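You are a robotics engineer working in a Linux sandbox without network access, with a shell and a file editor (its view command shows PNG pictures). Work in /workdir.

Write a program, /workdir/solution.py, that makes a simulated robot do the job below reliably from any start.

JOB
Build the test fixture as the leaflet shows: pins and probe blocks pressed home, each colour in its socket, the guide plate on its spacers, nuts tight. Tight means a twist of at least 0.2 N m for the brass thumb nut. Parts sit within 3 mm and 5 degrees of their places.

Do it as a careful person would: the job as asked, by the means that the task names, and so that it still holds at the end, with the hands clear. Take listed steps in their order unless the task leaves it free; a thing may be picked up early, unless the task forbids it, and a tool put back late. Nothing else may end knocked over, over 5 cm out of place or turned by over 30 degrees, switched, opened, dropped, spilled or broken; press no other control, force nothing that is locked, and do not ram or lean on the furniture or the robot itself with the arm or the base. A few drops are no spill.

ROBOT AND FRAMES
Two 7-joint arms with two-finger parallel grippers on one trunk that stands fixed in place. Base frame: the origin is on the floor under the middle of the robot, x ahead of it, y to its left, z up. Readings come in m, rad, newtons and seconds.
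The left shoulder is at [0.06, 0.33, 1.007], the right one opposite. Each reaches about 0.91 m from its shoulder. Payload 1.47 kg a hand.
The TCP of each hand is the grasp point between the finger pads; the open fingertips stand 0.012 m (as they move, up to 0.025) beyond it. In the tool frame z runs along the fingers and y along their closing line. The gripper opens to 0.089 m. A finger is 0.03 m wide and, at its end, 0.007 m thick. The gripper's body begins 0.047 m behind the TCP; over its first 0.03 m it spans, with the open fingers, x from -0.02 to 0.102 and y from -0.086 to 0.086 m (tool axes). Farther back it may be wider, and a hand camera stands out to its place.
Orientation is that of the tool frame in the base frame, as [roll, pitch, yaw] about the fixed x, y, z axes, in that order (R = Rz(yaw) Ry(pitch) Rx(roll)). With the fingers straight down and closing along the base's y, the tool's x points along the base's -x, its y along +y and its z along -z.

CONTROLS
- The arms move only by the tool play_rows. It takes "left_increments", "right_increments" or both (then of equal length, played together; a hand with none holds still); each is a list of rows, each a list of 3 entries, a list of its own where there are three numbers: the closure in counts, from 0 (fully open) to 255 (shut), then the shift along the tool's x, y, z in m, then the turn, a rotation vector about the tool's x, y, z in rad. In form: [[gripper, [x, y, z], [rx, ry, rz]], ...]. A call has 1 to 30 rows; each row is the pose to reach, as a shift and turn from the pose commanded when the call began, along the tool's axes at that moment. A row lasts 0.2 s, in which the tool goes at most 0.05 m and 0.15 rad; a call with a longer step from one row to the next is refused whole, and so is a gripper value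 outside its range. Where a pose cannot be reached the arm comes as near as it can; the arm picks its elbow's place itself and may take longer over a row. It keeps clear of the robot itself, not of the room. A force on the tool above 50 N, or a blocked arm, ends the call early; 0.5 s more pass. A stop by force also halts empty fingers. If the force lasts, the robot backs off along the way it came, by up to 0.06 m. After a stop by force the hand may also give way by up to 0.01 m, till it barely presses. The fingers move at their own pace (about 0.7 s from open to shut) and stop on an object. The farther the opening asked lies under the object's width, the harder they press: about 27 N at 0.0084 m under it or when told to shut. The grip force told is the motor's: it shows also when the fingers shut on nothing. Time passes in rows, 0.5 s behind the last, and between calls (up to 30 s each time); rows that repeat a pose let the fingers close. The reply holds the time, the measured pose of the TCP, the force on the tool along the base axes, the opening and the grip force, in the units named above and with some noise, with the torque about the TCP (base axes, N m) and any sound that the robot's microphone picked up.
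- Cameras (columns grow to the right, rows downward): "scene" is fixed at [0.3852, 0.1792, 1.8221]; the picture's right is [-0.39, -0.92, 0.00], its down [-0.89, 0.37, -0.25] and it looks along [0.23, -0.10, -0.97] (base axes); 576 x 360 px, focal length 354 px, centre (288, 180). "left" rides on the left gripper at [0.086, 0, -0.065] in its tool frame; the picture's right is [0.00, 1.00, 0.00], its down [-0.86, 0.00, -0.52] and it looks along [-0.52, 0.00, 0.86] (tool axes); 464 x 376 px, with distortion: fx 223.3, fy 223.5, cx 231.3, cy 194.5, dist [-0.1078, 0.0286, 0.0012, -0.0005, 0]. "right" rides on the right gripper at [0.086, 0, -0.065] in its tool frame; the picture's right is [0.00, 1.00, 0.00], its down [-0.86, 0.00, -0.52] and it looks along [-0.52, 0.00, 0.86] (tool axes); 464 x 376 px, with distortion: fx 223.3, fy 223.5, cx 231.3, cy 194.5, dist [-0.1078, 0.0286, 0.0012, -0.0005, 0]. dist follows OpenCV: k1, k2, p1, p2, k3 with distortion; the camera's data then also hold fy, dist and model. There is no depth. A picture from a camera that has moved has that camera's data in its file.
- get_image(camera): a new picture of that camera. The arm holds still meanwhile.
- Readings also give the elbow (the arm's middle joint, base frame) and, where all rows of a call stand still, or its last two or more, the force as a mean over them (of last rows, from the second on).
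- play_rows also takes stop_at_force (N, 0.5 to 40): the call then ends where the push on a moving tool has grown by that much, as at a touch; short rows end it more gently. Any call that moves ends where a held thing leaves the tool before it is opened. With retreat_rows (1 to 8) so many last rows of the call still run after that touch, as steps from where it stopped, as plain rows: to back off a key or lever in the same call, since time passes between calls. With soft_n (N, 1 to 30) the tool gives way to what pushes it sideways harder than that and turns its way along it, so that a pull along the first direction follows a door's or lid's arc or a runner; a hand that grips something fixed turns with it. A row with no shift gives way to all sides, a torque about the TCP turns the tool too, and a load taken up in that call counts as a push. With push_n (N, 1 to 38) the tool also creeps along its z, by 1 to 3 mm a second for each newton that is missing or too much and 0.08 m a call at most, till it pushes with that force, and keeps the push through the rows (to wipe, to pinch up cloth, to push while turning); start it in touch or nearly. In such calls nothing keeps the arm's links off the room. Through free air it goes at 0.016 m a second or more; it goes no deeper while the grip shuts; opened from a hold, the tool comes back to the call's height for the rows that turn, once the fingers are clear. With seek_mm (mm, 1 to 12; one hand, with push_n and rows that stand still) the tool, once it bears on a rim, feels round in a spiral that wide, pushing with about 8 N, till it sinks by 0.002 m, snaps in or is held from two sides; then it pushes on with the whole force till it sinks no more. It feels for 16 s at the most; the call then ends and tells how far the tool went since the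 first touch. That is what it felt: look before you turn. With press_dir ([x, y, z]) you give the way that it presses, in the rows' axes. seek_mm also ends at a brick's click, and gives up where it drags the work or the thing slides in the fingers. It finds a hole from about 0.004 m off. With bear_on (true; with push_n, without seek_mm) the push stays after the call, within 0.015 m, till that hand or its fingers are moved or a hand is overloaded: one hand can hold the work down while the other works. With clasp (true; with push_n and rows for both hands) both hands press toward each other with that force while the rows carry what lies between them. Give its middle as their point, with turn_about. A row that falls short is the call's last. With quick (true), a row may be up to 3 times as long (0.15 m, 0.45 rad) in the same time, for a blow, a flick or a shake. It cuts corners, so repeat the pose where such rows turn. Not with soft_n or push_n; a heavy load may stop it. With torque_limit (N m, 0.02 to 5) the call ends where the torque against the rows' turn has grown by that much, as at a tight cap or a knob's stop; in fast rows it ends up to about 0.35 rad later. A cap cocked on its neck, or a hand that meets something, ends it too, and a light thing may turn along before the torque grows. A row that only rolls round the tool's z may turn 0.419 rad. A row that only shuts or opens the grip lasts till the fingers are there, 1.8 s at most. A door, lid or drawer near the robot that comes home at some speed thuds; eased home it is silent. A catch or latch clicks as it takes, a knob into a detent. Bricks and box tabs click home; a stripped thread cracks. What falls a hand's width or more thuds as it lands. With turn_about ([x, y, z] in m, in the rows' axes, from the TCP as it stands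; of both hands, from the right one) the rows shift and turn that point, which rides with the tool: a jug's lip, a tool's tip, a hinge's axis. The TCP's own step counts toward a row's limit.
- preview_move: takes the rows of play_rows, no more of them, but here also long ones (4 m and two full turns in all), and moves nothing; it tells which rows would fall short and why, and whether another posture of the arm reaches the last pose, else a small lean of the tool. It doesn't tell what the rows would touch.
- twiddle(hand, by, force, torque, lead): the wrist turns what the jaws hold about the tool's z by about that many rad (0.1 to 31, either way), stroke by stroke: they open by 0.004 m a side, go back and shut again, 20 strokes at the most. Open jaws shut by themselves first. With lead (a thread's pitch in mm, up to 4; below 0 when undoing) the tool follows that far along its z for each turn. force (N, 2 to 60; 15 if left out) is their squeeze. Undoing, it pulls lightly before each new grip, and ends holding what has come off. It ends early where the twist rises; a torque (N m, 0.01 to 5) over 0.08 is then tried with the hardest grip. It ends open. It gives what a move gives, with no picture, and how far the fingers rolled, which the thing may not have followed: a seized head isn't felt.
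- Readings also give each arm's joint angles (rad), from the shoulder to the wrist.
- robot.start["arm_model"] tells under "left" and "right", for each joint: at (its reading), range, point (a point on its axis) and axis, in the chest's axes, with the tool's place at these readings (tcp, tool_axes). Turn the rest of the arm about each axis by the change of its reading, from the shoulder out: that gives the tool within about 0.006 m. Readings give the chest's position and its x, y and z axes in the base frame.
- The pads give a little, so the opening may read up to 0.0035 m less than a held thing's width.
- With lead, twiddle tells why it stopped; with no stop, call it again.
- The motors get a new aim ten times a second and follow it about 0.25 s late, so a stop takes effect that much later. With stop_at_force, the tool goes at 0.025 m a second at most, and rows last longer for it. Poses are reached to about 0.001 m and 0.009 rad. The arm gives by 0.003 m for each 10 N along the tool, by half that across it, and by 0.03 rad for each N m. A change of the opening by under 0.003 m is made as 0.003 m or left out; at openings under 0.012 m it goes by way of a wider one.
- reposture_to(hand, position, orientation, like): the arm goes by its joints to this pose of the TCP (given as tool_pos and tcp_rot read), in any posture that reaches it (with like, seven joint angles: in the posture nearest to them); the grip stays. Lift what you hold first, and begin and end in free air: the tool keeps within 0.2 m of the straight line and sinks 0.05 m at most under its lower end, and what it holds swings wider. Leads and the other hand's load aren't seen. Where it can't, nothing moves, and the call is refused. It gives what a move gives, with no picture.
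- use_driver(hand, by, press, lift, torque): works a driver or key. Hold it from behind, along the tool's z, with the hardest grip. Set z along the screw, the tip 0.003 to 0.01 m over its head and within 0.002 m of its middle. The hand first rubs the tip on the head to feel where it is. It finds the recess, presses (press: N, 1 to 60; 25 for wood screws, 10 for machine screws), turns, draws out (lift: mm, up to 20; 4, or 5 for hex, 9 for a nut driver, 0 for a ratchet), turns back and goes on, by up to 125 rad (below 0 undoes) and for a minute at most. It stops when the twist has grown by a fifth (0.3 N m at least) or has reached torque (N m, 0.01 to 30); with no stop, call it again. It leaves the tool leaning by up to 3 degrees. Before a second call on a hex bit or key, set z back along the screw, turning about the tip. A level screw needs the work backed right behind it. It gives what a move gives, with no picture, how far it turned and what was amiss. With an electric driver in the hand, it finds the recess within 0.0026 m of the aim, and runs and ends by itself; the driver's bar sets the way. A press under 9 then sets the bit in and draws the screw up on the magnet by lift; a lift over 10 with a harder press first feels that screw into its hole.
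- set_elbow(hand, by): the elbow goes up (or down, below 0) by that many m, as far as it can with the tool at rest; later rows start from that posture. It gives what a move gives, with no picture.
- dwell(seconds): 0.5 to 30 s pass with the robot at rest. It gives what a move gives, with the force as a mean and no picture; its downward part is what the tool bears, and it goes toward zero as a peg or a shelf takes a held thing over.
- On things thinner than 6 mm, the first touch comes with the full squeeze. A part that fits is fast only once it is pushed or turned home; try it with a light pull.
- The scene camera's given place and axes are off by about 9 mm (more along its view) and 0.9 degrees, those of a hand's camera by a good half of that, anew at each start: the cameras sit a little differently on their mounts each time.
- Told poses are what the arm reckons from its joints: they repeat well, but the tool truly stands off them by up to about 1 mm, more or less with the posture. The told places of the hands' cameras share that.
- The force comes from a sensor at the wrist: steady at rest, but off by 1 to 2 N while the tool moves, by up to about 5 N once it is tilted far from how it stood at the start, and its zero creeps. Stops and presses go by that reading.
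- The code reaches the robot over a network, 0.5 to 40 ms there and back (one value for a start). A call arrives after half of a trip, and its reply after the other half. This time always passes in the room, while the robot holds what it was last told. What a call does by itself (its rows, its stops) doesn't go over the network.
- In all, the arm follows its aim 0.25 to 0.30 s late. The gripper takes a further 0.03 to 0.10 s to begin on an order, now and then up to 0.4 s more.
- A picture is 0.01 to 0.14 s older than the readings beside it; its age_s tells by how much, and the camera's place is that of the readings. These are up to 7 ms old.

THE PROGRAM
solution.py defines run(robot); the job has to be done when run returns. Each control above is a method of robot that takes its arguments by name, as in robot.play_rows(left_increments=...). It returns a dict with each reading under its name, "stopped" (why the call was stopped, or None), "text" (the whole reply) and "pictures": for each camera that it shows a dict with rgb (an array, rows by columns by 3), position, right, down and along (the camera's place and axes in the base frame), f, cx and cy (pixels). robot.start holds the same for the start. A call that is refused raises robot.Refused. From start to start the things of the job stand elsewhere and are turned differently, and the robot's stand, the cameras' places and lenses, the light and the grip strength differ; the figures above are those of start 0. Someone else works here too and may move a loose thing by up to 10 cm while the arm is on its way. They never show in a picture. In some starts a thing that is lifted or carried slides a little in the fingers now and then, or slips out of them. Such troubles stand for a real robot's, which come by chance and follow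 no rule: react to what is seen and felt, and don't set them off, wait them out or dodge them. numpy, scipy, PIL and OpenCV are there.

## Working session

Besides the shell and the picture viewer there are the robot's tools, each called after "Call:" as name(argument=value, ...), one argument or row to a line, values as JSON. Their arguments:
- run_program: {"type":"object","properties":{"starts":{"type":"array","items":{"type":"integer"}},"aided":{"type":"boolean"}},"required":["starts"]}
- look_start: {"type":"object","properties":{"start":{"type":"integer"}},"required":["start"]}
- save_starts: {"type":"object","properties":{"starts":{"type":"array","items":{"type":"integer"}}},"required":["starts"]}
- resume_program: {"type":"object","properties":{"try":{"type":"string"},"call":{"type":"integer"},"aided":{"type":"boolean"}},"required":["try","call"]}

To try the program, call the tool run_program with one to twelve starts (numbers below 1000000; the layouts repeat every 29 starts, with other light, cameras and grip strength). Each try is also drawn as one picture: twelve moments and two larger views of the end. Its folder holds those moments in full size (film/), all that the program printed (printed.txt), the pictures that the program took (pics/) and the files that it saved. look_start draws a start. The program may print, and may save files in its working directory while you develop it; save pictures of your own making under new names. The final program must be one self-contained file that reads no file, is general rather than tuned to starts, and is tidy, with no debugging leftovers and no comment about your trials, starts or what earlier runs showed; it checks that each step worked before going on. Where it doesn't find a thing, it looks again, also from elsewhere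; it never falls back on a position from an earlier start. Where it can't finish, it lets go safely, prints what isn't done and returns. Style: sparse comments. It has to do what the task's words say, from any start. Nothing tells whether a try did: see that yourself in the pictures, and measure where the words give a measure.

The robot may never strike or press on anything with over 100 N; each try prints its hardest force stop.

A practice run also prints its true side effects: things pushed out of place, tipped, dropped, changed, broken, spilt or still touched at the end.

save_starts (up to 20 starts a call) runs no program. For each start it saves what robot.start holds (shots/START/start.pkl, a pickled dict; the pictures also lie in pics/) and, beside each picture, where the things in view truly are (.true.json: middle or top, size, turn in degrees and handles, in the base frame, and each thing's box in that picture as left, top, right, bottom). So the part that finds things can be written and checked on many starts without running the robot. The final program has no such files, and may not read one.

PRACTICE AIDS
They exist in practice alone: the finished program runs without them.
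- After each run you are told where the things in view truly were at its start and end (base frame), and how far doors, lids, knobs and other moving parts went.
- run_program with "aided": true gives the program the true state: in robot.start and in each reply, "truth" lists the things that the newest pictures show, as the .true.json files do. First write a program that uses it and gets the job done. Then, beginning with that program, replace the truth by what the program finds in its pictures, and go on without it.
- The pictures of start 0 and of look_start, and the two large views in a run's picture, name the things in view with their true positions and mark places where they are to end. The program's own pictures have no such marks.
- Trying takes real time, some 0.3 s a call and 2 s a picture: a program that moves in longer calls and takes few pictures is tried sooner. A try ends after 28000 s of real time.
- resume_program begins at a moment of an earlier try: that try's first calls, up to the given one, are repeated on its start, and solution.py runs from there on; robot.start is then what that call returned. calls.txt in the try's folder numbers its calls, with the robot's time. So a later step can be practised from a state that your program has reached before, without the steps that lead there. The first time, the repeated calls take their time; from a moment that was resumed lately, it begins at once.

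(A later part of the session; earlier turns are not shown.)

```bash
cd /workdir && wc -l src/*.py && cat cfg.json && cat dev_full.py && cat dev_tail.py && cat build.py
```

```text
   76 src/a_base.py
   75 src/b_shape.py
   45 src/c_hand.py
  184 src/d_view.py
  273 src/e_arm.py
  173 src/f_parts.py
  122 src/g_survey.py
  221 src/h_scene.py
  231 src/i_plan.py
  333 src/j_work.py
 1733 total
{"skip": [3,4,5,6,7,8,9,10]}
def run(robot):
    import json
    cfg = json.load(open('/workdir/cfg.json')); spy = Spy(robot); steps = None
    try:
        if cfg.get('snap'):
            scene = restore('/workdir/' + cfg['snap'], spy)
        else:
            scene = Scene(spy); scene.survey()
        steps = [s for k, s in enumerate(steps_of(scene.colours)) if k not in cfg.get('skip', [])][len(scene.fitted):][:cfg.get('steps', 99)]
        assemble(scene, steps)
        snapshot(scene, 'end')
        for arm in scene.arms: scene.park(arm)
    except Exception as e:
        log(_tb.format_exc()); print('FAILED', repr(e)[:200])
    print('left', steps and len(steps), 't', round(spy.t), 'real', round(_time.time() - spy.t0))
import pickle as _pickle, time as _time, traceback as _tb, zlib as _zlib
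np.set_printoptions(precision=4, suppress=True, linewidth=200, legacy='1.25')
_LOG = open('log.txt', 'a'); _KEPT = open('kept.pkl', 'ab'); _SPY = [None]
def log(*a):
    print(*a, file=_LOG); _LOG.flush()
class Spy:
    def __init__(s, robot, n=0):
        s._r = robot; s.start = robot.start; s.Refused = robot.Refused; s.n = n; s.truth = robot.start.get('truth'); s.t0 = _time.time(); s.t = 0; _SPY[0] = s
    def __getattr__(s, name):
        f = getattr(s._r, name)
        def call(**kw):
            try: r = f(**kw)
            except s.Refused as e:
                log('  REFUSED', name, e); raise
            s.n += 1; s.t = r.get('t', s.t)
            if r.get('truth'): s.truth = r['truth']
            hand = kw.get('hand') or kw.get('camera') or ('left' if 'left_increments' in kw else 'right')
            short = ' '.join(str(len(v)) if 'increments' in k else f'{k}={np.round(v, 2) if not isinstance(v, str) else v}' for k, v in kw.items() if k not in ('hand', 'camera'))
            if name == 'get_image': log(f'  #{s.n} pic {hand}'); return r
            log(f"  #{s.n} t={s.t:.0f} {hand[0]} {name[:4]} {short} p={r.get(hand + '_tool_pos')} op={r.get(hand + '_opening')} F={r.get(hand + '_contact_force')} q={np.round(r.get(hand + '_joint angles', 0), 1).tolist()}", (r.get('stopped') or '')[:170], r.get('heard') or '')
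            return r
        return call
def pack(view, truth=None):
    return dict(rgb=view.rgb.astype(np.uint8), carrier=view.carrier, focal=view.focal, centre=view.centre, dist=view.dist, mount=view.mount,
                fingers=view.fingers and view.fingers.prisms, truth=truth)
def _named(bodies):
    names = {FIXTURE: 'FIXTURE', TRAY: 'TRAY', LEAFLET: 'LEAFLET', PLATE.shape: 'PLATE.shape', PIN.shape: 'PIN.shape', BLOCK.shape: 'BLOCK.shape', NUT.shape: 'NUT.shape', SPACER.shape: 'SPACER.shape'}
    return [(names[s], p) for s, p in bodies]
def keep(tag, view, part, bodies):
    s = _SPY[0]; near = [t for t in s.truth or [] if np.linalg.norm(t['centre'] - part.place) < .025 and part.name.split()[0] in t['name']]
    _pickle.dump(dict(tag=tag, n=s.n, view=pack(view, s.truth), name=part.name, pose=part.pose, bodies=_named(bodies)), _KEPT); _KEPT.flush()
    if near:
        mid = carry(part.pose, np.array([[0, 0, (part.form.head - part.form.foot) / 2]]))[0]
        log('      truth', tag, ((near[0]['centre'] - mid) * 1e3).round(1), 'tilt', near[0]['tilt'], 'vs', round(float(np.degrees(np.arccos(part.pose[2, 2].clip(-1, 1))))))
def snapshot(scene, tag):
    s = _SPY[0]; parts = lambda ps: [(p.name, p.pose, p.share, p.sure, p.fresh) for p in ps]
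    state = dict(n=s.n, fixture=scene.fixture, tray=scene.tray, leaflet=scene.leaflet, colours=scene.colours, clutter=scene.clutter, clear=scene.clear, loose=parts(scene.loose), fitted=parts(scene.fitted),
                 arms=[{k: v for k, v in vars(a).items() if k not in ('robot', 'reply')} for a in scene.arms])
    open(f'snap_{tag}.pkl', 'wb').write(_zlib.compress(_pickle.dumps(state), 1)); log(f'== {tag} call {s.n} t={s.t:.0f} real={_time.time() - s.t0:.0f}')
def restore(path, robot):
    d = _pickle.loads(_zlib.decompress(open(path, 'rb').read())); scene = Scene.__new__(Scene); scene.robot = robot; scene.arms = []
    for a in d.pop('arms'):
        arm = Arm.__new__(Arm); vars(arm).update(a); arm.robot = robot; arm.snaps = 0; scene.arms.append(arm)
    for k in ('loose', 'fitted'):
        ps = []
        for name, pose, share, sure, fresh in d[k]:
            p = Part(name, pose, share); p.sure, p.fresh = sure, fresh; ps.append(p)
        d[k] = ps
    n = d.pop('n'); vars(scene).update(d)
    if hasattr(robot, 'n'): robot.n = n
    return scene
def describe(P, full=True):
    if P.arm is None: return 'NONE'
    hd = P.hold; g = inverse(hd)[:3, 3]; al = np.degrees(np.arccos(-hd[2, 2].clip(-1, 1))) * np.sign(hd[2, 0] + 1e-9); w = P.width or P.opening - .006
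    kind = 'RAKE' if P.rake is not None else 'G' if P.berth.home else 'R' if P.berth.lean < 1 else 'S'
    return f"{P.arm.name[0]}{kind}{P.cost:.1f}" + 'END' * bool(abs(hd[2, 1]) > .9 and P.rake is None) + (f'skew{np.degrees(np.linalg.norm(twist(P.skew))):.0f}' if distance(P.skew, np.eye(4)) > .1 else '') + (f"[a{al:.0f} x{g[0]*1e3:.0f} d{(fingertip(w)-g[2])*1e3:.0f}{'t' if P.opening < w + .008 else ''}]" if full else '')
import glob,sys,re
parts=[open(f).read().strip('\n') for f in sorted(glob.glob('/workdir/src/*.py'))]
text='\n\n\n'.join(parts)+'\n'
if len(sys.argv)==1: text=re.sub(r'(?m)^ *(log|keep|snapshot)\(.*\n','',text)
for extra in sys.argv[1:]: text+='\n\n'+open('/workdir/'+extra).read()
open('/workdir/solution.py','w').write(text)
compile(text,'solution.py','exec'); print(len(text.splitlines()),'lines')
```

```bash
cd /workdir && cat src/a_base.py src/b_shape.py src/c_hand.py
```

```text
"""Builds the test fixture: pins, probe blocks, spacers, guide plate and thumb nuts."""
from contextlib import suppress
from copy import copy
from functools import cache
from itertools import product

import cv2
import numpy as np
from scipy.spatial.transform import Rotation

MM = 0.001
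CELL = 4 * MM
DEG = np.pi / 180
X, Y, UP = np.eye(3)


def unit(v):
    return v / np.maximum(np.linalg.norm(v, axis=-1, keepdims=True), 1e-12)


def dot(a, b):
    return np.sum(a * b, -1)


def angle(a, b):
    return np.arccos(np.clip(dot(a, b), -1, 1))


def heading(yaw):
    yaw = np.asarray(yaw, float)
    return np.stack([np.cos(yaw), np.sin(yaw), 0 * yaw], -1)


def bearing(v):
    return np.arctan2(v[..., 1], v[..., 0])


def wrap(turn, period=2 * np.pi):
    return (turn + period / 2) % period - period / 2


def grid(*ranges):
    return np.stack(np.meshgrid(*ranges, indexing='ij'), -1).reshape(-1, len(ranges))


def frame(x, z, origin=0.0):
    x, z, origin = np.broadcast_arrays(x, z, origin)
    pose = np.zeros(x.shape[:-1] + (4, 4))
    pose[..., :3, :] = np.stack([x, np.cross(z, x), z, origin], -1)
    pose[..., 3, 3] = 1
    return pose


def motion(shift=0.0, turn=(0.0, 0.0, 0.0)):
    shift, turn = np.broadcast_arrays(np.asarray(shift, float), np.asarray(turn, float))
    axes = Rotation.from_rotvec(turn.reshape(-1, 3).copy()).as_matrix().reshape(turn.shape + (3,))
    return frame(axes[..., 0], axes[..., 2], shift)


def inverse(pose):
    back = pose.copy()
    back[..., :3, :3] = np.swapaxes(pose[..., :3, :3], -1, -2)
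    back[..., :3, 3] = -dot(back[..., :3, :3], pose[..., None, :3, 3])
    return back


def carry(pose, points):
    return points @ np.swapaxes(pose[..., :3, :3], -1, -2) + pose[..., None, :3, 3]


def shifted(pose, by):
    return motion(by) @ pose


def twist(pose):
    return Rotation.from_matrix(pose[..., :3, :3]).as_rotvec()
def box(x, y, half_x, half_y, bottom, top, bore=0):
    return 0, x, y, half_x, half_y, bottom, top, bore


def rod(x, y, radius, bottom, top, bore=0):
    return 1, x, y, radius, radius, bottom, top, bore


class Shape:
    """Upright boxes and rods, given in mm, with their edges sampled about every `step` mm."""

    def __init__(self, prisms, step=2.0, marks=(), shiny=False):
        self.prisms, self.step, self.shiny = list(prisms), step * MM, shiny
        table = np.array(self.prisms, float)
        self.round = table[:, 0] > 0
        self.middle = np.c_[table[:, 1:3], table[:, 5:7].mean(1)] * MM
        self.half = np.c_[table[:, 3:5], (table[:, 6] - table[:, 5]) / 2] * MM
        self.edges = np.concatenate([self._edges(*p) for p in self.prisms + list(marks)])
        square = np.tile(grid((-1, 1), (-1, 1), [0]), (3, 1))
        rings = np.where(self.round[:, None, None], heading(np.arange(12) * 30 * DEG), square)
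        self.corners = self.middle[:, None] + np.concatenate([rings + UP, rings - UP], 1) * self.half[:, None]

    def _line(self, a, b):
        count = max(1, round(np.linalg.norm(b - a) / self.step))
        ends = np.linspace(a, b, count + 1)
        return np.stack([ends[:-1], ends[1:]], 1)

    def _edges(self, is_round, *sizes):
        x, y, half_x, half_y, bottom, top, bore = np.array(sizes) * MM
        lines = []
        for half in [(half_x, half_y, 0)] + [(bore, bore, 0)] * int(bore > 0):
            if is_round:
                count = max(4, round(2 * np.pi * half[0] / self.step))
                ring = heading(np.linspace(0, 2 * np.pi, count + 1)) * half + [x, y, 0]
            else:
                ring = np.array([[1, 1, 0], [-1, 1, 0], [-1, -1, 0], [1, -1, 0], [1, 1, 0]]) * half + [x, y, 0]
            for a, b in zip(ring, ring[1:]):
                lines += [self._line(a + z * UP, b + z * UP) for z in {bottom, top}]
                if not is_round and half[0] != bore and top > bottom:
                    lines.append(self._line(a + bottom * UP, a + top * UP))
        return np.concatenate(lines)

    def outline(self, eye):
        """The pieces of edge, and of streaks on shiny rods, that an eye at this place in the shape's frame sees."""
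        lines = [self.edges]
        for middle, half in zip(self.middle[self.round], self.half[self.round]):
            across = np.linspace(-1, 1, 1 + int(np.ceil(half[0] / (2 * MM))) if self.shiny else 2)
            sides = heading(bearing(eye - middle) + np.arcsin(across)) * half[0]
            limb = self._line(middle - half * UP, middle + half * UP)
            lines += [limb + side for side in sides]
        lines = np.concatenate(lines)
        return lines[~self.hides(lines.mean(1), eye)]

    def hides(self, points, eye, grow=-0.4 * MM):
        start = points[:, None] - self.middle
        ray = eye - points[:, None] + 1e-9
        half = np.maximum(self.half + grow, 1e-5)
        mid, span = -start / ray, half / np.abs(ray)
        if self.round.any():
            flat = dot(ray[..., :2], ray[..., :2])
            near = -dot(start[..., :2], ray[..., :2]) / flat
            chord = near ** 2 - (dot(start[..., :2], start[..., :2]) - half[:, 0] ** 2) / flat
            mid[:, self.round, :2] = near[:, self.round, None]
            span[:, self.round, :2] = (np.sign(chord) * np.sqrt(np.abs(chord)))[:, self.round, None]
        return (np.minimum((mid + span).min(-1), 1) > np.maximum((mid - span).max(-1), 0)).any(1)

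    def skin(self, step):
        points = []
        for is_round, middle, half in zip(self.round, self.middle, self.half):
            cube = grid(*[np.linspace(-1, 1, int(np.ceil(2 * h / step)) + 1) for h in half])
            cube = cube[np.abs(cube).max(1) > 0.999]
            if is_round:
                cube[:, :2] = unit(cube[:, :2]) * np.abs(cube[:, :2]).max(1, keepdims=True)
            points.append(middle + cube * half)
        return np.concatenate(points)
def fingertip(opening):
    return np.sqrt((55 * MM) ** 2 - (opening / 2 - 8.9 * MM) ** 2) - 30 * MM


def finger_prisms(opening):
    gap, tip = opening / 2 / MM, fingertip(opening) / MM
    prisms = []
    for side in (1, -1):
        prisms += [box(0, side * (gap + 3.3), 15, 3.3, tip - 41, tip),
                   box(0, side * (gap + 9.8), 8, 3.3, tip - 41, tip - 9.5),
                   box(0, side * (gap + 13), 14, 12, tip - 55, tip - 39)]
        for low, high, inner, outer in ((-42, tip - 55, 0.8 * gap, gap + 35), (-52, -42, 0.5 * gap, 0.9 * gap + 45),
                                        (-75, -52, 0, 0.7 * gap + 56)):
            prisms.append(box(0, side * (inner + outer) / 2, 14, (outer - inner) / 2, low, high))
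    return prisms


HOUSING = [box(4, 0, 26, 52, -85, -47), box(0, 0, 36, 52, -160, -85), box(-45, 0, 12, 17, -122, -83),
           box(92, 0, 18, 15, -100, -66), box(62, 0, 30, 12, -130, -95), rod(0, 0, 40, -290, -160)]
STROKE = 88.8 * MM

TABLE, BOARD = -54, -46
SOCKETS = [(x, y) for x in (40, 0, -40) for y in (42, 0, -42)]
BUSHES = [(20, 70), (-20, -70)]
STUDS = [(57, -92), (-57, 92), (-57, -92), (57, 92)]
SITES = [(18, -90), (-18, 90)]
STUD_TOP, RAIL_TOP = 52, -34
FIXTURE = Shape([box(0, 0, 74.6, 109.6, BOARD, 0), box(-80, -58, 4, 27, -32, -17)]
                + [box(x, y, 9.7, 9.7, 0, 8, 6.9) for x, y in SOCKETS]
                + [rod(x, y, 7, 0, 10, 3.5) for x, y in BUSHES]
                + [rod(x, y, 3.9, 0, STUD_TOP) for x, y in STUDS], step=3,
                marks=[box(-67, 0, 4.1, 35.2, 0, 0)] + [rod(x, y, 2.5, 0, 0, 1) for x, y in grid((-68, 68), (-60, 60))])
TRAY = Shape([box(-20, 0, 159.5, 369.3, TABLE, BOARD)]
             + [box(32.5 + x, y - 248, 11.6, 11.6, BOARD, -37, 6.7) for x, y in grid((-58, 0, 58), (-58, 0, 58))]
             + [box(-104.5, y, 8.6, 8.6, BOARD, -35.3, 3.7) for y in (-215.4, -280.4)]
             + [rod(-69.7, y, 3.7, BOARD, -37.6) for y in (167, 223, 279, 335)]
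             + [box(55, y, 60, 4.5, BOARD, RAIL_TOP) for y in (236.5, 276.5)],
             step=4, marks=[box(-168, 0, 10.8, 75, BOARD, BOARD)])
LEAFLET_LEAN = 58 * DEG
DECK_HEIGHT = 0.8
SWEEP = (100, 60, -0.6), (90, 210, 0), (70, 350, 0.6), (-110, 340, 0.8), (-125, 200, 0), (-130, 60, -0.6)
PANEL_SCALE, PANEL_HEIGHT = 0.456, 47
PANEL = Shape([box(0, 0, 70 * PANEL_SCALE, 105 * PANEL_SCALE, 0, 0)],
              marks=[rod(x * PANEL_SCALE, y * PANEL_SCALE, 4, 0, 0) for x, y in SOCKETS])
LEAFLET = Shape([box(x, 107, 5, 215, -1, 0) for x in range(-50, 255, 10)], 500)
```

```bash
cd /workdir && cat src/d_view.py src/e_arm.py
```

```text
def sample(image, pixels):
    flat = np.ascontiguousarray(pixels, np.complex64).reshape(-1)
    padded = np.zeros((len(flat) // 512 + 1) * 512, np.complex64)
    padded[:len(flat)] = flat
    values = cv2.remap(image, padded.view(np.float32).reshape(-1, 512, 2), None, cv2.INTER_LINEAR)
    return values.reshape((-1,) + image.shape[2:])[:len(flat)].reshape(pixels.shape + image.shape[2:])


def whole(pixels):
    return np.round(np.stack([pixels.real, pixels.imag], -1)).astype(np.int32)


def blur(image, sigma):
    return cv2.GaussianBlur(image, (0, 0), sigma)


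def camera_pose(picture):
    along = unit(np.array(picture['along'], float))
    return frame(unit(np.cross(picture['down'], along)), along, np.array(picture['position'], float))


class View:
    """A picture with its camera. Pixels are complex numbers, column + 1j * row."""

    def __init__(self, picture, carrier, mount, fingers=None):
        self.rgb = np.asarray(picture['rgb'], np.float32)
        self.carrier, self.mount, self.fingers = carrier, mount, fingers
        self.focal = picture['f'], picture.get('fy', picture['f'])
        self.centre = picture['cx'] + 1j * picture['cy'] - (0.5 + 0.5j)
        self.dist = picture.get('dist', [0] * 5)
        smooth = blur(self.rgb, 0.7) / (self.rgb.mean() + 40)
        slope = (cv2.Scharr(smooth, cv2.CV_32F, 1, 0) + 1j * cv2.Scharr(smooth, cv2.CV_32F, 0, 1)) / 32
        doubled = (slope ** 2).mean(-1)
        strength = np.sqrt(np.abs(doubled)) + 1e-9
        self.noise = max(float(np.percentile(strength, 40)), 0.002)
        self.sharp = self._planes(doubled / strength)
        self.soft = self._planes(doubled / (strength ** 2 + (3 * self.noise + 0.008) ** 2))

    @staticmethod
    def _planes(field):
        return np.dstack([field.real, field.imag]).astype(np.float32)

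    @property
    def pose(self):
        return self.carrier @ self.mount

    @property
    def eye(self):
        return self.pose[:3, 3]

    def project(self, points, pose=None):
        pose = self.pose if pose is None else pose
        x, y, depth = (pose[:3, :3].T @ (points.reshape(-1, 3) - pose[:3, 3]).T).reshape((3,) + points.shape[:-1])
        x, y = x / np.maximum(depth, MM), y / np.maximum(depth, MM)
        k1, k2, p1, p2, k3 = self.dist
        r = np.minimum(x * x + y * y, 4.0)
        scale = 1 + r * (k1 + r * (k2 + r * k3))
        column = self.focal[0] * (x * scale + 2 * p1 * x * y + p2 * (r + 2 * x * x))
        row = self.focal[1] * (y * scale + 2 * p2 * x * y + p1 * (r + 2 * y * y))
        return column + 1j * row + self.centre

    def shows(self, points, bodies=(), border=3):
        pixels = self.project(points)
        rows, columns = self.rgb.shape[:2]
        seen = (np.abs(pixels.real - columns / 2) < columns / 2 - border)
        seen &= np.abs(pixels.imag - rows / 2) < rows / 2 - border
        blockers = [(*body, -MM) for body in bodies] + ([(self.fingers, self.carrier, MM)] if self.fingers else [])
        for shape, pose, grow in blockers:
            back = inverse(pose)
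            seen[seen] = ~shape.hides(carry(back, points[seen]), carry(back, self.eye)[0], grow)
        return seen

    def outline(self, shape, pose, bodies=()):
        lines = shape.outline(carry(inverse(pose), self.eye)[0])
        return lines[self.shows(carry(pose, lines.mean(1)), bodies)]

    def accounted(self, bodies):
        """A mask of the pixels at the bodies' edges and on their small pieces."""
        known = np.zeros(self.rgb.shape[:2], np.uint8)
        for shape, pose in bodies:
            cv2.polylines(known, whole(self.project(carry(pose, self.outline(shape, pose, bodies)))), False, 1)
            for corners in carry(pose, shape.corners[shape.half[:, :2].min(1) < 30 * MM]):
                if ((corners - self.eye) @ self.pose[:3, 2]).min() > 5 * MM:
                    cv2.fillConvexPoly(known, cv2.convexHull(whole(self.project(corners))), 1)
        return cv2.dilate(known, cv2.getStructuringElement(cv2.MORPH_ELLIPSE, (5, 5)))[..., None]

    def trace(self, lines):
        """Middles, normals and lengths in the picture of pieces of edge."""
        ends = self.project(lines)
        along = ends[..., 1] - ends[..., 0]
        length = np.abs(along) + 1e-9
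        return ends.mean(-1), 1j * along / length, length

    @staticmethod
    def response(field, pixels, normals):
        values, doubled = sample(field, pixels), normals ** 2
        return values[..., 0] * doubled.real + values[..., 1] * doubled.imag

    def match(self, lines, reach):
        """For each piece of edge the picture's edge beside it: pixel, normal and weight."""
        middles, normals, lengths = self.trace(lines)
        offsets = np.arange(-reach - 1.0, reach + 1.1, 0.5)
        profile = self.response(self.sharp, middles[:, None] + offsets * normals[:, None], normals[:, None])
        before, here, after = profile[:, :-2], profile[:, 1:-1], profile[:, 2:]
        merit = np.maximum(here, 0) / (np.abs(here) + 3 * self.noise + 0.02) * ((here >= before) & (here > after))
        merit = merit * np.exp(-(offsets[1:-1] / (reach + 0.5)) ** 2)
        best = np.arange(len(lines)), merit.argmax(1)
        bend = np.minimum(before[best] - 2 * here[best] + after[best], -1e-6)
        offset = offsets[1:-1][best[1]] + np.clip((before[best] - after[best]) / bend / 4, -0.5, 0.5)
        return middles + offset * normals, normals, merit[best] ** 2 * np.minimum(lengths, 3)


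def adjust(misfit, start, spread, slack):
    """One robust Gauss-Newton step; misfit(values) gives residuals in pixels and their weights."""
    residuals, weights = misfit(start)
    slopes = np.stack([(misfit(start + 0.01 * step)[0] - residuals) * 100 for step in np.diag(spread)], 1)
    step = np.zeros(len(start))
    for _ in range(3):
        trust = weights / (1 + ((residuals + slopes @ step) / slack) ** 2) / (4 * slack ** 2)
        normal = slopes.T @ (slopes * trust[:, None]) + np.eye(len(start))
        step = -np.linalg.solve(normal, slopes.T @ (trust * residuals) + start / spread)
    return start + step * spread


class Sighting:
    """The edges of a shape, paired with the edges beside them in one view."""

    def __init__(self, view, shape, pose, reach, bodies=()):
        lines = view.outline(shape, pose, bodies)
        self.view, self.points = view, lines.mean(1)
        self.pixels, self.normals, self.weights = view.match(carry(pose, lines), reach)

    def misfit(self, pose, camera=None):
        return ((self.view.project(carry(pose, self.points), camera) - self.pixels) * self.normals.conj()).real


def nudged(pose, values):
    return motion(pose[:3, 3] + values[..., :3], values[..., 3:]) @ shifted(pose, -pose[:3, 3])


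def fit(shape, pose, views, reaches, spread, bodies=()):
    """Moves a shape onto its edges in the views; spread is how far each of the six coordinates may be off."""
    values = np.zeros(6)
    for reach in reaches:
        seen = [Sighting(view, shape, nudged(pose, values), reach, bodies) for view in views]
        weights = np.concatenate([s.weights for s in seen])

        def misfit(trial):
            moved = nudged(pose, trial)
            return np.concatenate([s.misfit(moved) for s in seen]), weights
        values = adjust(misfit, values, spread, max(reach / 3, 0.5))
    return nudged(pose, values)


def spread_of(across, up, lean, turn):
    return np.array([across * MM, across * MM, up * MM, lean * DEG, lean * DEG, turn * DEG]) + 1e-7


def level_shifts(reach, step, heights=(0,)):
    steps = np.arange(-round(reach / step), round(reach / step) + 1) * step
    return grid(steps, steps, heights) * MM


def slide(shape, poses, view, shifts):
    """The one among the poses, each tried with all shifts, whose edges the view shows best."""
    field, best = blur(view.soft, max(1.6, 0.5 / np.linalg.norm(view.eye - poses[0][:3, 3]))), []
    for pose in poses:
        lines = carry(pose, view.outline(shape, pose))
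        lines = lines[::len(lines) // 400 + 1]
        _, normals, lengths = view.trace(lines)
        scores = np.concatenate([view.response(field, view.project(lines.mean(1) + some[:, None]), normals) @ lengths
                                 for some in np.array_split(shifts, len(shifts) // 400 + 1)])
        best.append((scores.max(), shifted(pose, shifts[scores.argmax()])))
    return max(best, key=lambda b: b[0])[1]


def agreement(shape, pose, views, bodies=()):
    """The share of the shape's visible edges that the views confirm, and the length in pixels of those edges."""
    found = length = 0.0
    for view in views:
        middles, normals, lengths = view.trace(carry(pose, view.outline(shape, pose, bodies)))
        found += view.response(view.soft, middles, normals) @ lengths
        length += lengths.sum()
    return found / (length + 10), length
HOPELESS = 100


class Terrain:
    """A height map in millimetre cells, and how far a hand stays above it."""
    SIZE = 1000, 1600
    CORNER = np.array([-0.45, -0.8])

    def __init__(self, kit, bodies, clutter=None):
        self.origin = kit[:2, 3] + self.CORNER
        self.heights = np.full(self.SIZE, kit[2, 3] + TABLE * MM, np.float32)
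        if clutter is not None:
            self.heights += clutter
        prisms = np.concatenate([carry(pose, shape.corners) for shape, pose in bodies])
        for corners in sorted(prisms, key=lambda c: c[:, 2].max()):
            hull = cv2.convexHull(np.round((corners[:, :2] - self.origin) / MM)[:, ::-1].astype(np.int32))
            cv2.fillConvexPoly(self.heights, hull, corners[:, 2].max())
        self.grown = {0: self.heights}

    def height(self, points, margin=0):
        """The height under the points, with things widened by a margin in mm; a negative one drops small things."""
        if margin not in self.grown:
            kind = cv2.MORPH_ELLIPSE if 1 < margin < 6 else cv2.MORPH_RECT
            brush = cv2.getStructuringElement(kind, (2 * abs(margin) + 1,) * 2)
            self.grown[margin] = cv2.morphologyEx(self.heights, cv2.MORPH_DILATE if margin > 0 else cv2.MORPH_OPEN, brush)
        cells = ((points[..., :2] - self.origin) / MM + 0.5).astype(np.int32)
        return self.grown[margin][cells[..., 0].clip(0, self.SIZE[0] - 1), cells[..., 1].clip(0, self.SIZE[1] - 1)]

    def gap(self, poses, points, margin):
        placed = carry(poses, points)
        return (placed[..., 2] - self.height(placed, margin)).min(-1)

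    def rested(self, poses, points):
        return shifted(poses, -self.gap(poses, points, 0)[..., None] * UP)


@cache
def skin_at(millimetres, step):
    prisms = finger_prisms(millimetres * MM)
    ends = prisms[:3] + prisms[6:9]
    return Shape(ends, 50).skin(step * MM), Shape([p for p in prisms if p not in ends] + HOUSING, 50).skin(14 * MM)


def hand_skin(opening, step):
    """Points on the fingers, `step` mm apart, and on the rest of the hand."""
    return skin_at(round(opening / MM), step)


def cheapest(costs, surcharge):
    """The least total and its index; the surcharge is worked out for no more candidates than need be."""
    order = np.argsort(costs)[:(costs < HOPELESS).sum()]
    least, best = HOPELESS, 0
    for first in range(0, len(order), 100):
        batch = order[first:first + 100]
        if costs[batch[0]] > least - 0.1:
            break
        totals = costs[batch] + surcharge(batch)
        if totals.min() < least:
            least, best = totals.min(), batch[totals.argmin()]
    return least, best


def leaning(z, yaw):
    """The tool along z, with the camera towards yaw as it would be with the tool straight down."""
    down = frame(heading(yaw), -UP)
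    axis = np.cross(-UP, z)
    return motion(0, unit(axis) * np.arccos(np.clip(-z[..., 2:], -1, 1))) @ down


def slanted(lean, way):
    return heading(way) * np.sin(lean)[..., None] - UP * np.cos(lean)[..., None]


def yaw_of(pose):
    return bearing((inverse(leaning(pose[..., :3, 2], 0.0)) @ pose)[..., :3, 0] * [1, -1, 1])


def distance(a, b):
    """How many rows it takes from one pose to the other."""
    change = inverse(a) @ b
    turn = np.arccos(np.clip((np.trace(change, axis1=-2, axis2=-1) - 2) / 2, -1, 1))
    return np.maximum(np.linalg.norm(change[..., :3, 3], axis=-1) / 0.044, turn / 0.135)


def straight(a, b):
    change, share = inverse(a) @ b, np.linspace(0, 1, 200)[:, None]
    return a @ motion(share * change[:3, 3], share * twist(change))


def paced(path, pace=1.0):
    """Rows along a finely sampled path, slowing at its end."""
    way = np.r_[0, np.cumsum(distance(path[:-1], path[1:]))] / pace
    rest = np.r_[0, 0.2, np.arange(0.75, way[-1] + 1)]
    rest = rest[:np.searchsorted(rest, way[-1]) + 1]
    marks = way[-1] * (1 - rest[-2::-1] / rest[-1]) if len(rest) > 1 else way[-1:]
    return list(path[np.minimum(np.searchsorted(way, marks), len(path) - 1)])


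class Arm:
    def __init__(self, robot, name):
        self.robot, self.name, self.side = robot, name, 1 if name == 'left' else -1
        model = robot.start['arm_model'][name]
        points, axes = np.array(model['point']), np.array(model['axis'])
        self.shoulder = points[0] + robot.start['chest position']
        self.upper = np.linalg.norm(points[3] - points[0])
        self.fore = np.linalg.norm(points[4] - points[3])
        self.kink = np.arccos(abs(unit(points[4] - points[3]) @ axes[4]))
        hand = np.array(model['tcp']) - points[4]
        self.length = hand @ model['tool_axes'][2]
        self.offset = np.sqrt(hand @ hand - self.length ** 2)
        self.bias, self.snaps = np.zeros(3), 0
        self.read(robot.start)
        self.mount = inverse(self.pose) @ camera_pose(robot.start['pictures'][name])
        self.aim, self.grip, self.parked, self.load = self.pose, self.opening, False, np.zeros((0, 3))

    def read(self, reply):
        self.reply = reply
        turn = Rotation.from_euler('xyz', reply[self.name + '_tcp_rot']).as_rotvec()
        self.pose = motion(reply[self.name + '_tool_pos'] + self.bias, turn)
        self.opening = reply[self.name + '_opening']
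        self.force = np.array(reply[self.name + '_contact_force'])
        self.joints = np.array(reply[self.name + '_joint angles'])
        self.last_joint = -self.side * self.joints[6]
        self.snaps += 'snap' in (reply.get('heard') or '')

    def correct(self, by):
        self.bias, self.pose, self.aim = self.bias + by, shifted(self.pose, by), shifted(self.aim, by)

    def posture(self, poses):
        """With the elbow up: the spare reach, and the wrist's swivel, bend and spin."""
        x, z = poses[..., :3, 0], poses[..., :3, 2]
        flange = poses[..., :3, 3] - self.length * z - self.shoulder
        fore = unit(flange * [1, 1, 0])
        for _ in range(6):
            out = unit(fore - dot(fore, z)[..., None] * z)
            wrist = flange - self.offset * out
            span = np.linalg.norm(wrist, axis=-1)
            inner = np.arccos(np.clip((span ** 2 + self.fore ** 2 - self.upper ** 2) / (2 * span * self.fore), -1, 1))
            pitch = (np.arcsin(wrist[..., 2] / span) - inner - self.kink)[..., None]
            fore = unit(wrist * [1, 1, 0]) * np.cos(pitch) + UP * np.sin(pitch)
        swivel, bend = angle(unit(np.cross(fore, z)), unit(np.cross(UP, fore))), angle(fore, z)
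        spin = np.arctan2(dot(np.cross(out, x), z), dot(out, x))
        return self.upper + self.fore - span, swivel, bend, spin

    def strain(self, poses):
        """0 for easy poses, growing towards the arm's limits and above HOPELESS beyond them."""
        spare, swivel, bend, spin = self.posture(poses)
        near = np.stack([(0.03 - spare) / 0.026, (spare - 0.36) / 0.08, (swivel - np.minimum(1.6, 1.3 * bend)) / 0.6,
                         (0.7 - bend) / 0.35, (bend - 2.2) / 0.5, (np.abs(spin) - 2.1) / 0.62]).clip(0)
        return (near ** 2).sum(0) + HOPELESS * (near.max(0) > 1)

    def play(self, poses, grips=None, **options):
        """Runs through the poses and returns why the arm stopped early, if it did."""
        grips = [self.grip] * len(poses) if grips is None else grips
        self.parked = False
        for first in range(0, len(poses), 30):
            changes = inverse(self.aim) @ np.array(poses[first:first + 30])
            rows = [[int(round(255 * (1 - min(grip / STROKE, 1)))), change[:3, 3].tolist(), twist(change).tolist()]
                    for grip, change in zip(grips[first:], changes)]
            self.read(self.robot.play_rows(**{self.name + '_increments': rows}, **options))
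            self.aim, self.grip = poses[first + len(rows) - 1], grips[first + len(rows) - 1]
            if self.reply['stopped'] or 'push_n' in options:
                self.aim = self.pose
                return self.reply['stopped']
        return None

    def off_aim(self):
        change = inverse(self.aim) @ self.pose
        return max(np.linalg.norm(change[:3, 3]) / (1.3 * MM), np.linalg.norm(twist(change)) / 0.014)

    def settle(self):
        """Waits for a lagging arm and makes up for a lasting offset from its aim."""
        target = self.aim
        for _ in range(4):
            if self.off_aim() < 1:
                return True
            before = self.pose
            self.play([self.aim])
            if self.off_aim() > 1 and distance(before, self.pose) < 0.025:
                self.aim = self.pose
                self.play(paced(straight(self.aim, target)))
        return self.off_aim() < 2.5

    def move(self, target, pace=1.0, **options):
        return self.play(paced(straight(self.aim, target), pace), **options)

    def set_grip(self, opening):
        self.play([self.aim], [opening])

    def twiddle(self, **options):
        self.read(self.robot.twiddle(hand=self.name, **options))
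        self.aim, self.grip = self.pose, self.opening
        return self.reply['stopped']

    def route(self, target, terrain, opening=0.0):
        """Up, over the terrain like a taut string, and down; the wrist neither straightens nor passes its stop."""
        share = np.linspace(0, 1, 400)[:, None]
        ends = np.array([self.aim, target])
        places, tools = [ends[0, :3, k] + share * (ends[1, :3, k] - ends[0, :3, k]) for k in (3, 2)]
        inward = unit((self.shoulder - places) * [1, 1, 0]) * np.sin(np.pi * share)
        yaws, share = yaw_of(ends), share[:, 0]

        def turned(by, lean):
            return shifted(leaning(unit(tools + lean * inward), yaws[0] + share * by), places)

        def last_spin(by):
            spin = np.unwrap(self.posture(turned(by, lean))[3])
            return abs(spin[-1] - spin[0] + self.last_joint + wrap(spin[0] - self.last_joint))

        def risk(lean):
            spare, _, bend, _ = self.posture(turned(0, lean)[::10])
            return ((0.7 - bend).clip(0) ** 2).max() + ((0.02 - spare).clip(0) ** 2).max() * 1500 + 0.04 * lean
        lean = min((0, 0.15, 0.3, 0.5, 0.75), key=risk)
        path = turned(min(wrap(yaws[1] - yaws[0]) + np.array([0, 2, -2]) * np.pi, key=last_spin), lean)
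        points = np.concatenate([*hand_skin(self.opening, 8), *hand_skin(max(self.opening, opening), 8), self.load])
        checked = np.linspace(0, 399, int(6 * distance(*ends)) + 8).astype(int)
        least = places[checked, 2] + np.maximum(12 * MM - terrain.gap(path[checked], points, 8), 0)
        path[:, 2, 3] = np.interp(share, *upper_hull(share[checked], least))
        legs = straight(ends[0], path[0]), path, straight(path[-1], ends[1])
        return [row for leg in legs if leg is path or distance(leg[0], leg[-1]) > 0.02 for row in paced(leg)]

    def travel(self, target, terrain, opening=None):
        """Goes to the target and tells whether it got there. The posture drifts as the arm moves, so it is put right."""
        if self.off_aim() > 2:
            self.aim = self.pose
        if abs(self.joints[2]) > 1.4 or self.joints[5] < 0.1:
            self.unwind(terrain)
        opening = self.grip if opening is None else opening
        rows = self.route(target, terrain, opening)
        if self.play(rows, [self.grip] * (len(rows) // 2) + [opening] * (len(rows) - len(rows) // 2)):
            return False
        if 0.45 < abs(self.joints[2]) < 1.4:
            self.read(self.robot.set_elbow(hand=self.name, by=0.3))
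        return self.settle()

    def unwind(self, terrain):
        """Goes back to the usual posture, at a place where the upper arm stands upright and the hand has room."""
        self.aim = self.pose
        place = self.shoulder + [0.43, 0, 0]
        self.play(self.route(shifted(self.aim, place - self.aim[:3, 3]), terrain))
        with suppress(self.robot.Refused):
            self.read(self.robot.reposture_to(hand=self.name, position=place.tolist(), orientation=[np.pi, 0, 0],
                                              like=[0, 0, 0, 2, 0, 1, 0]))
        self.aim = self.pose

    def vantage(self, target, span, terrain, sight=-UP, aside=0.0, spin=None):
        """The cost and pose of the best view of the target from about this far, and this angle aside from a line of sight."""
        lean, way, yaw, far = grid(np.arange(2, 55, 10), np.arange(0, 360, 20), np.arange(0, 360, 20), (1, 1.25, 1.6, 2.1)).T
        tools = leaning(slanted(lean * DEG, way * DEG), yaw * DEG)
        rays = tools[:, :3, :3] @ self.mount[:3, :3] @ unit(np.array([0, -0.15, 1]))
        poses = shifted(tools, target - span * far[:, None] * rays - (tools @ self.mount)[:, :3, 3])
        cost = self.strain(poses) + 6 * np.log(far) + 20 * (angle(rays, unit(sight)) - aside) ** 2
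        cost += 10 * (angle(rays, -UP) - 0.55).clip(0) ** 2
        cost += np.abs(self.posture(poses)[3] - (self.last_joint if spin is None else spin)) * (0.5 if spin is None else 3)
        lines = target - rays[:, None] * np.arange(30, 130, 5)[:, None] * MM
        cost += 8 * (lines[..., 2] < terrain.height(lines, 8)).any(1)
        points = np.concatenate([*hand_skin(STROKE, 8), self.load])
        cost, best = cheapest(cost, lambda some: HOPELESS * (terrain.gap(poses[some], points, 15) < 22 * MM))
        return cost, poses[best]

    def look(self):
        self.play([self.aim])
        picture = self.robot.get_image(camera=self.name)['pictures'][self.name]
        return View(picture, self.pose, self.mount, Shape(finger_prisms(self.opening) + HOUSING[:1], 50))


def upper_hull(xs, ys):
    hull = []
    for x, y in zip(xs, ys):
        while len(hull) > 1 and (hull[-1][1] - hull[-2][1]) * (x - hull[-2][0]) <= (y - hull[-2][1]) * (hull[-1][0] - hull[-2][0]):
            hull.pop()
        hull.append((x, y))
    return np.transpose(hull)
```

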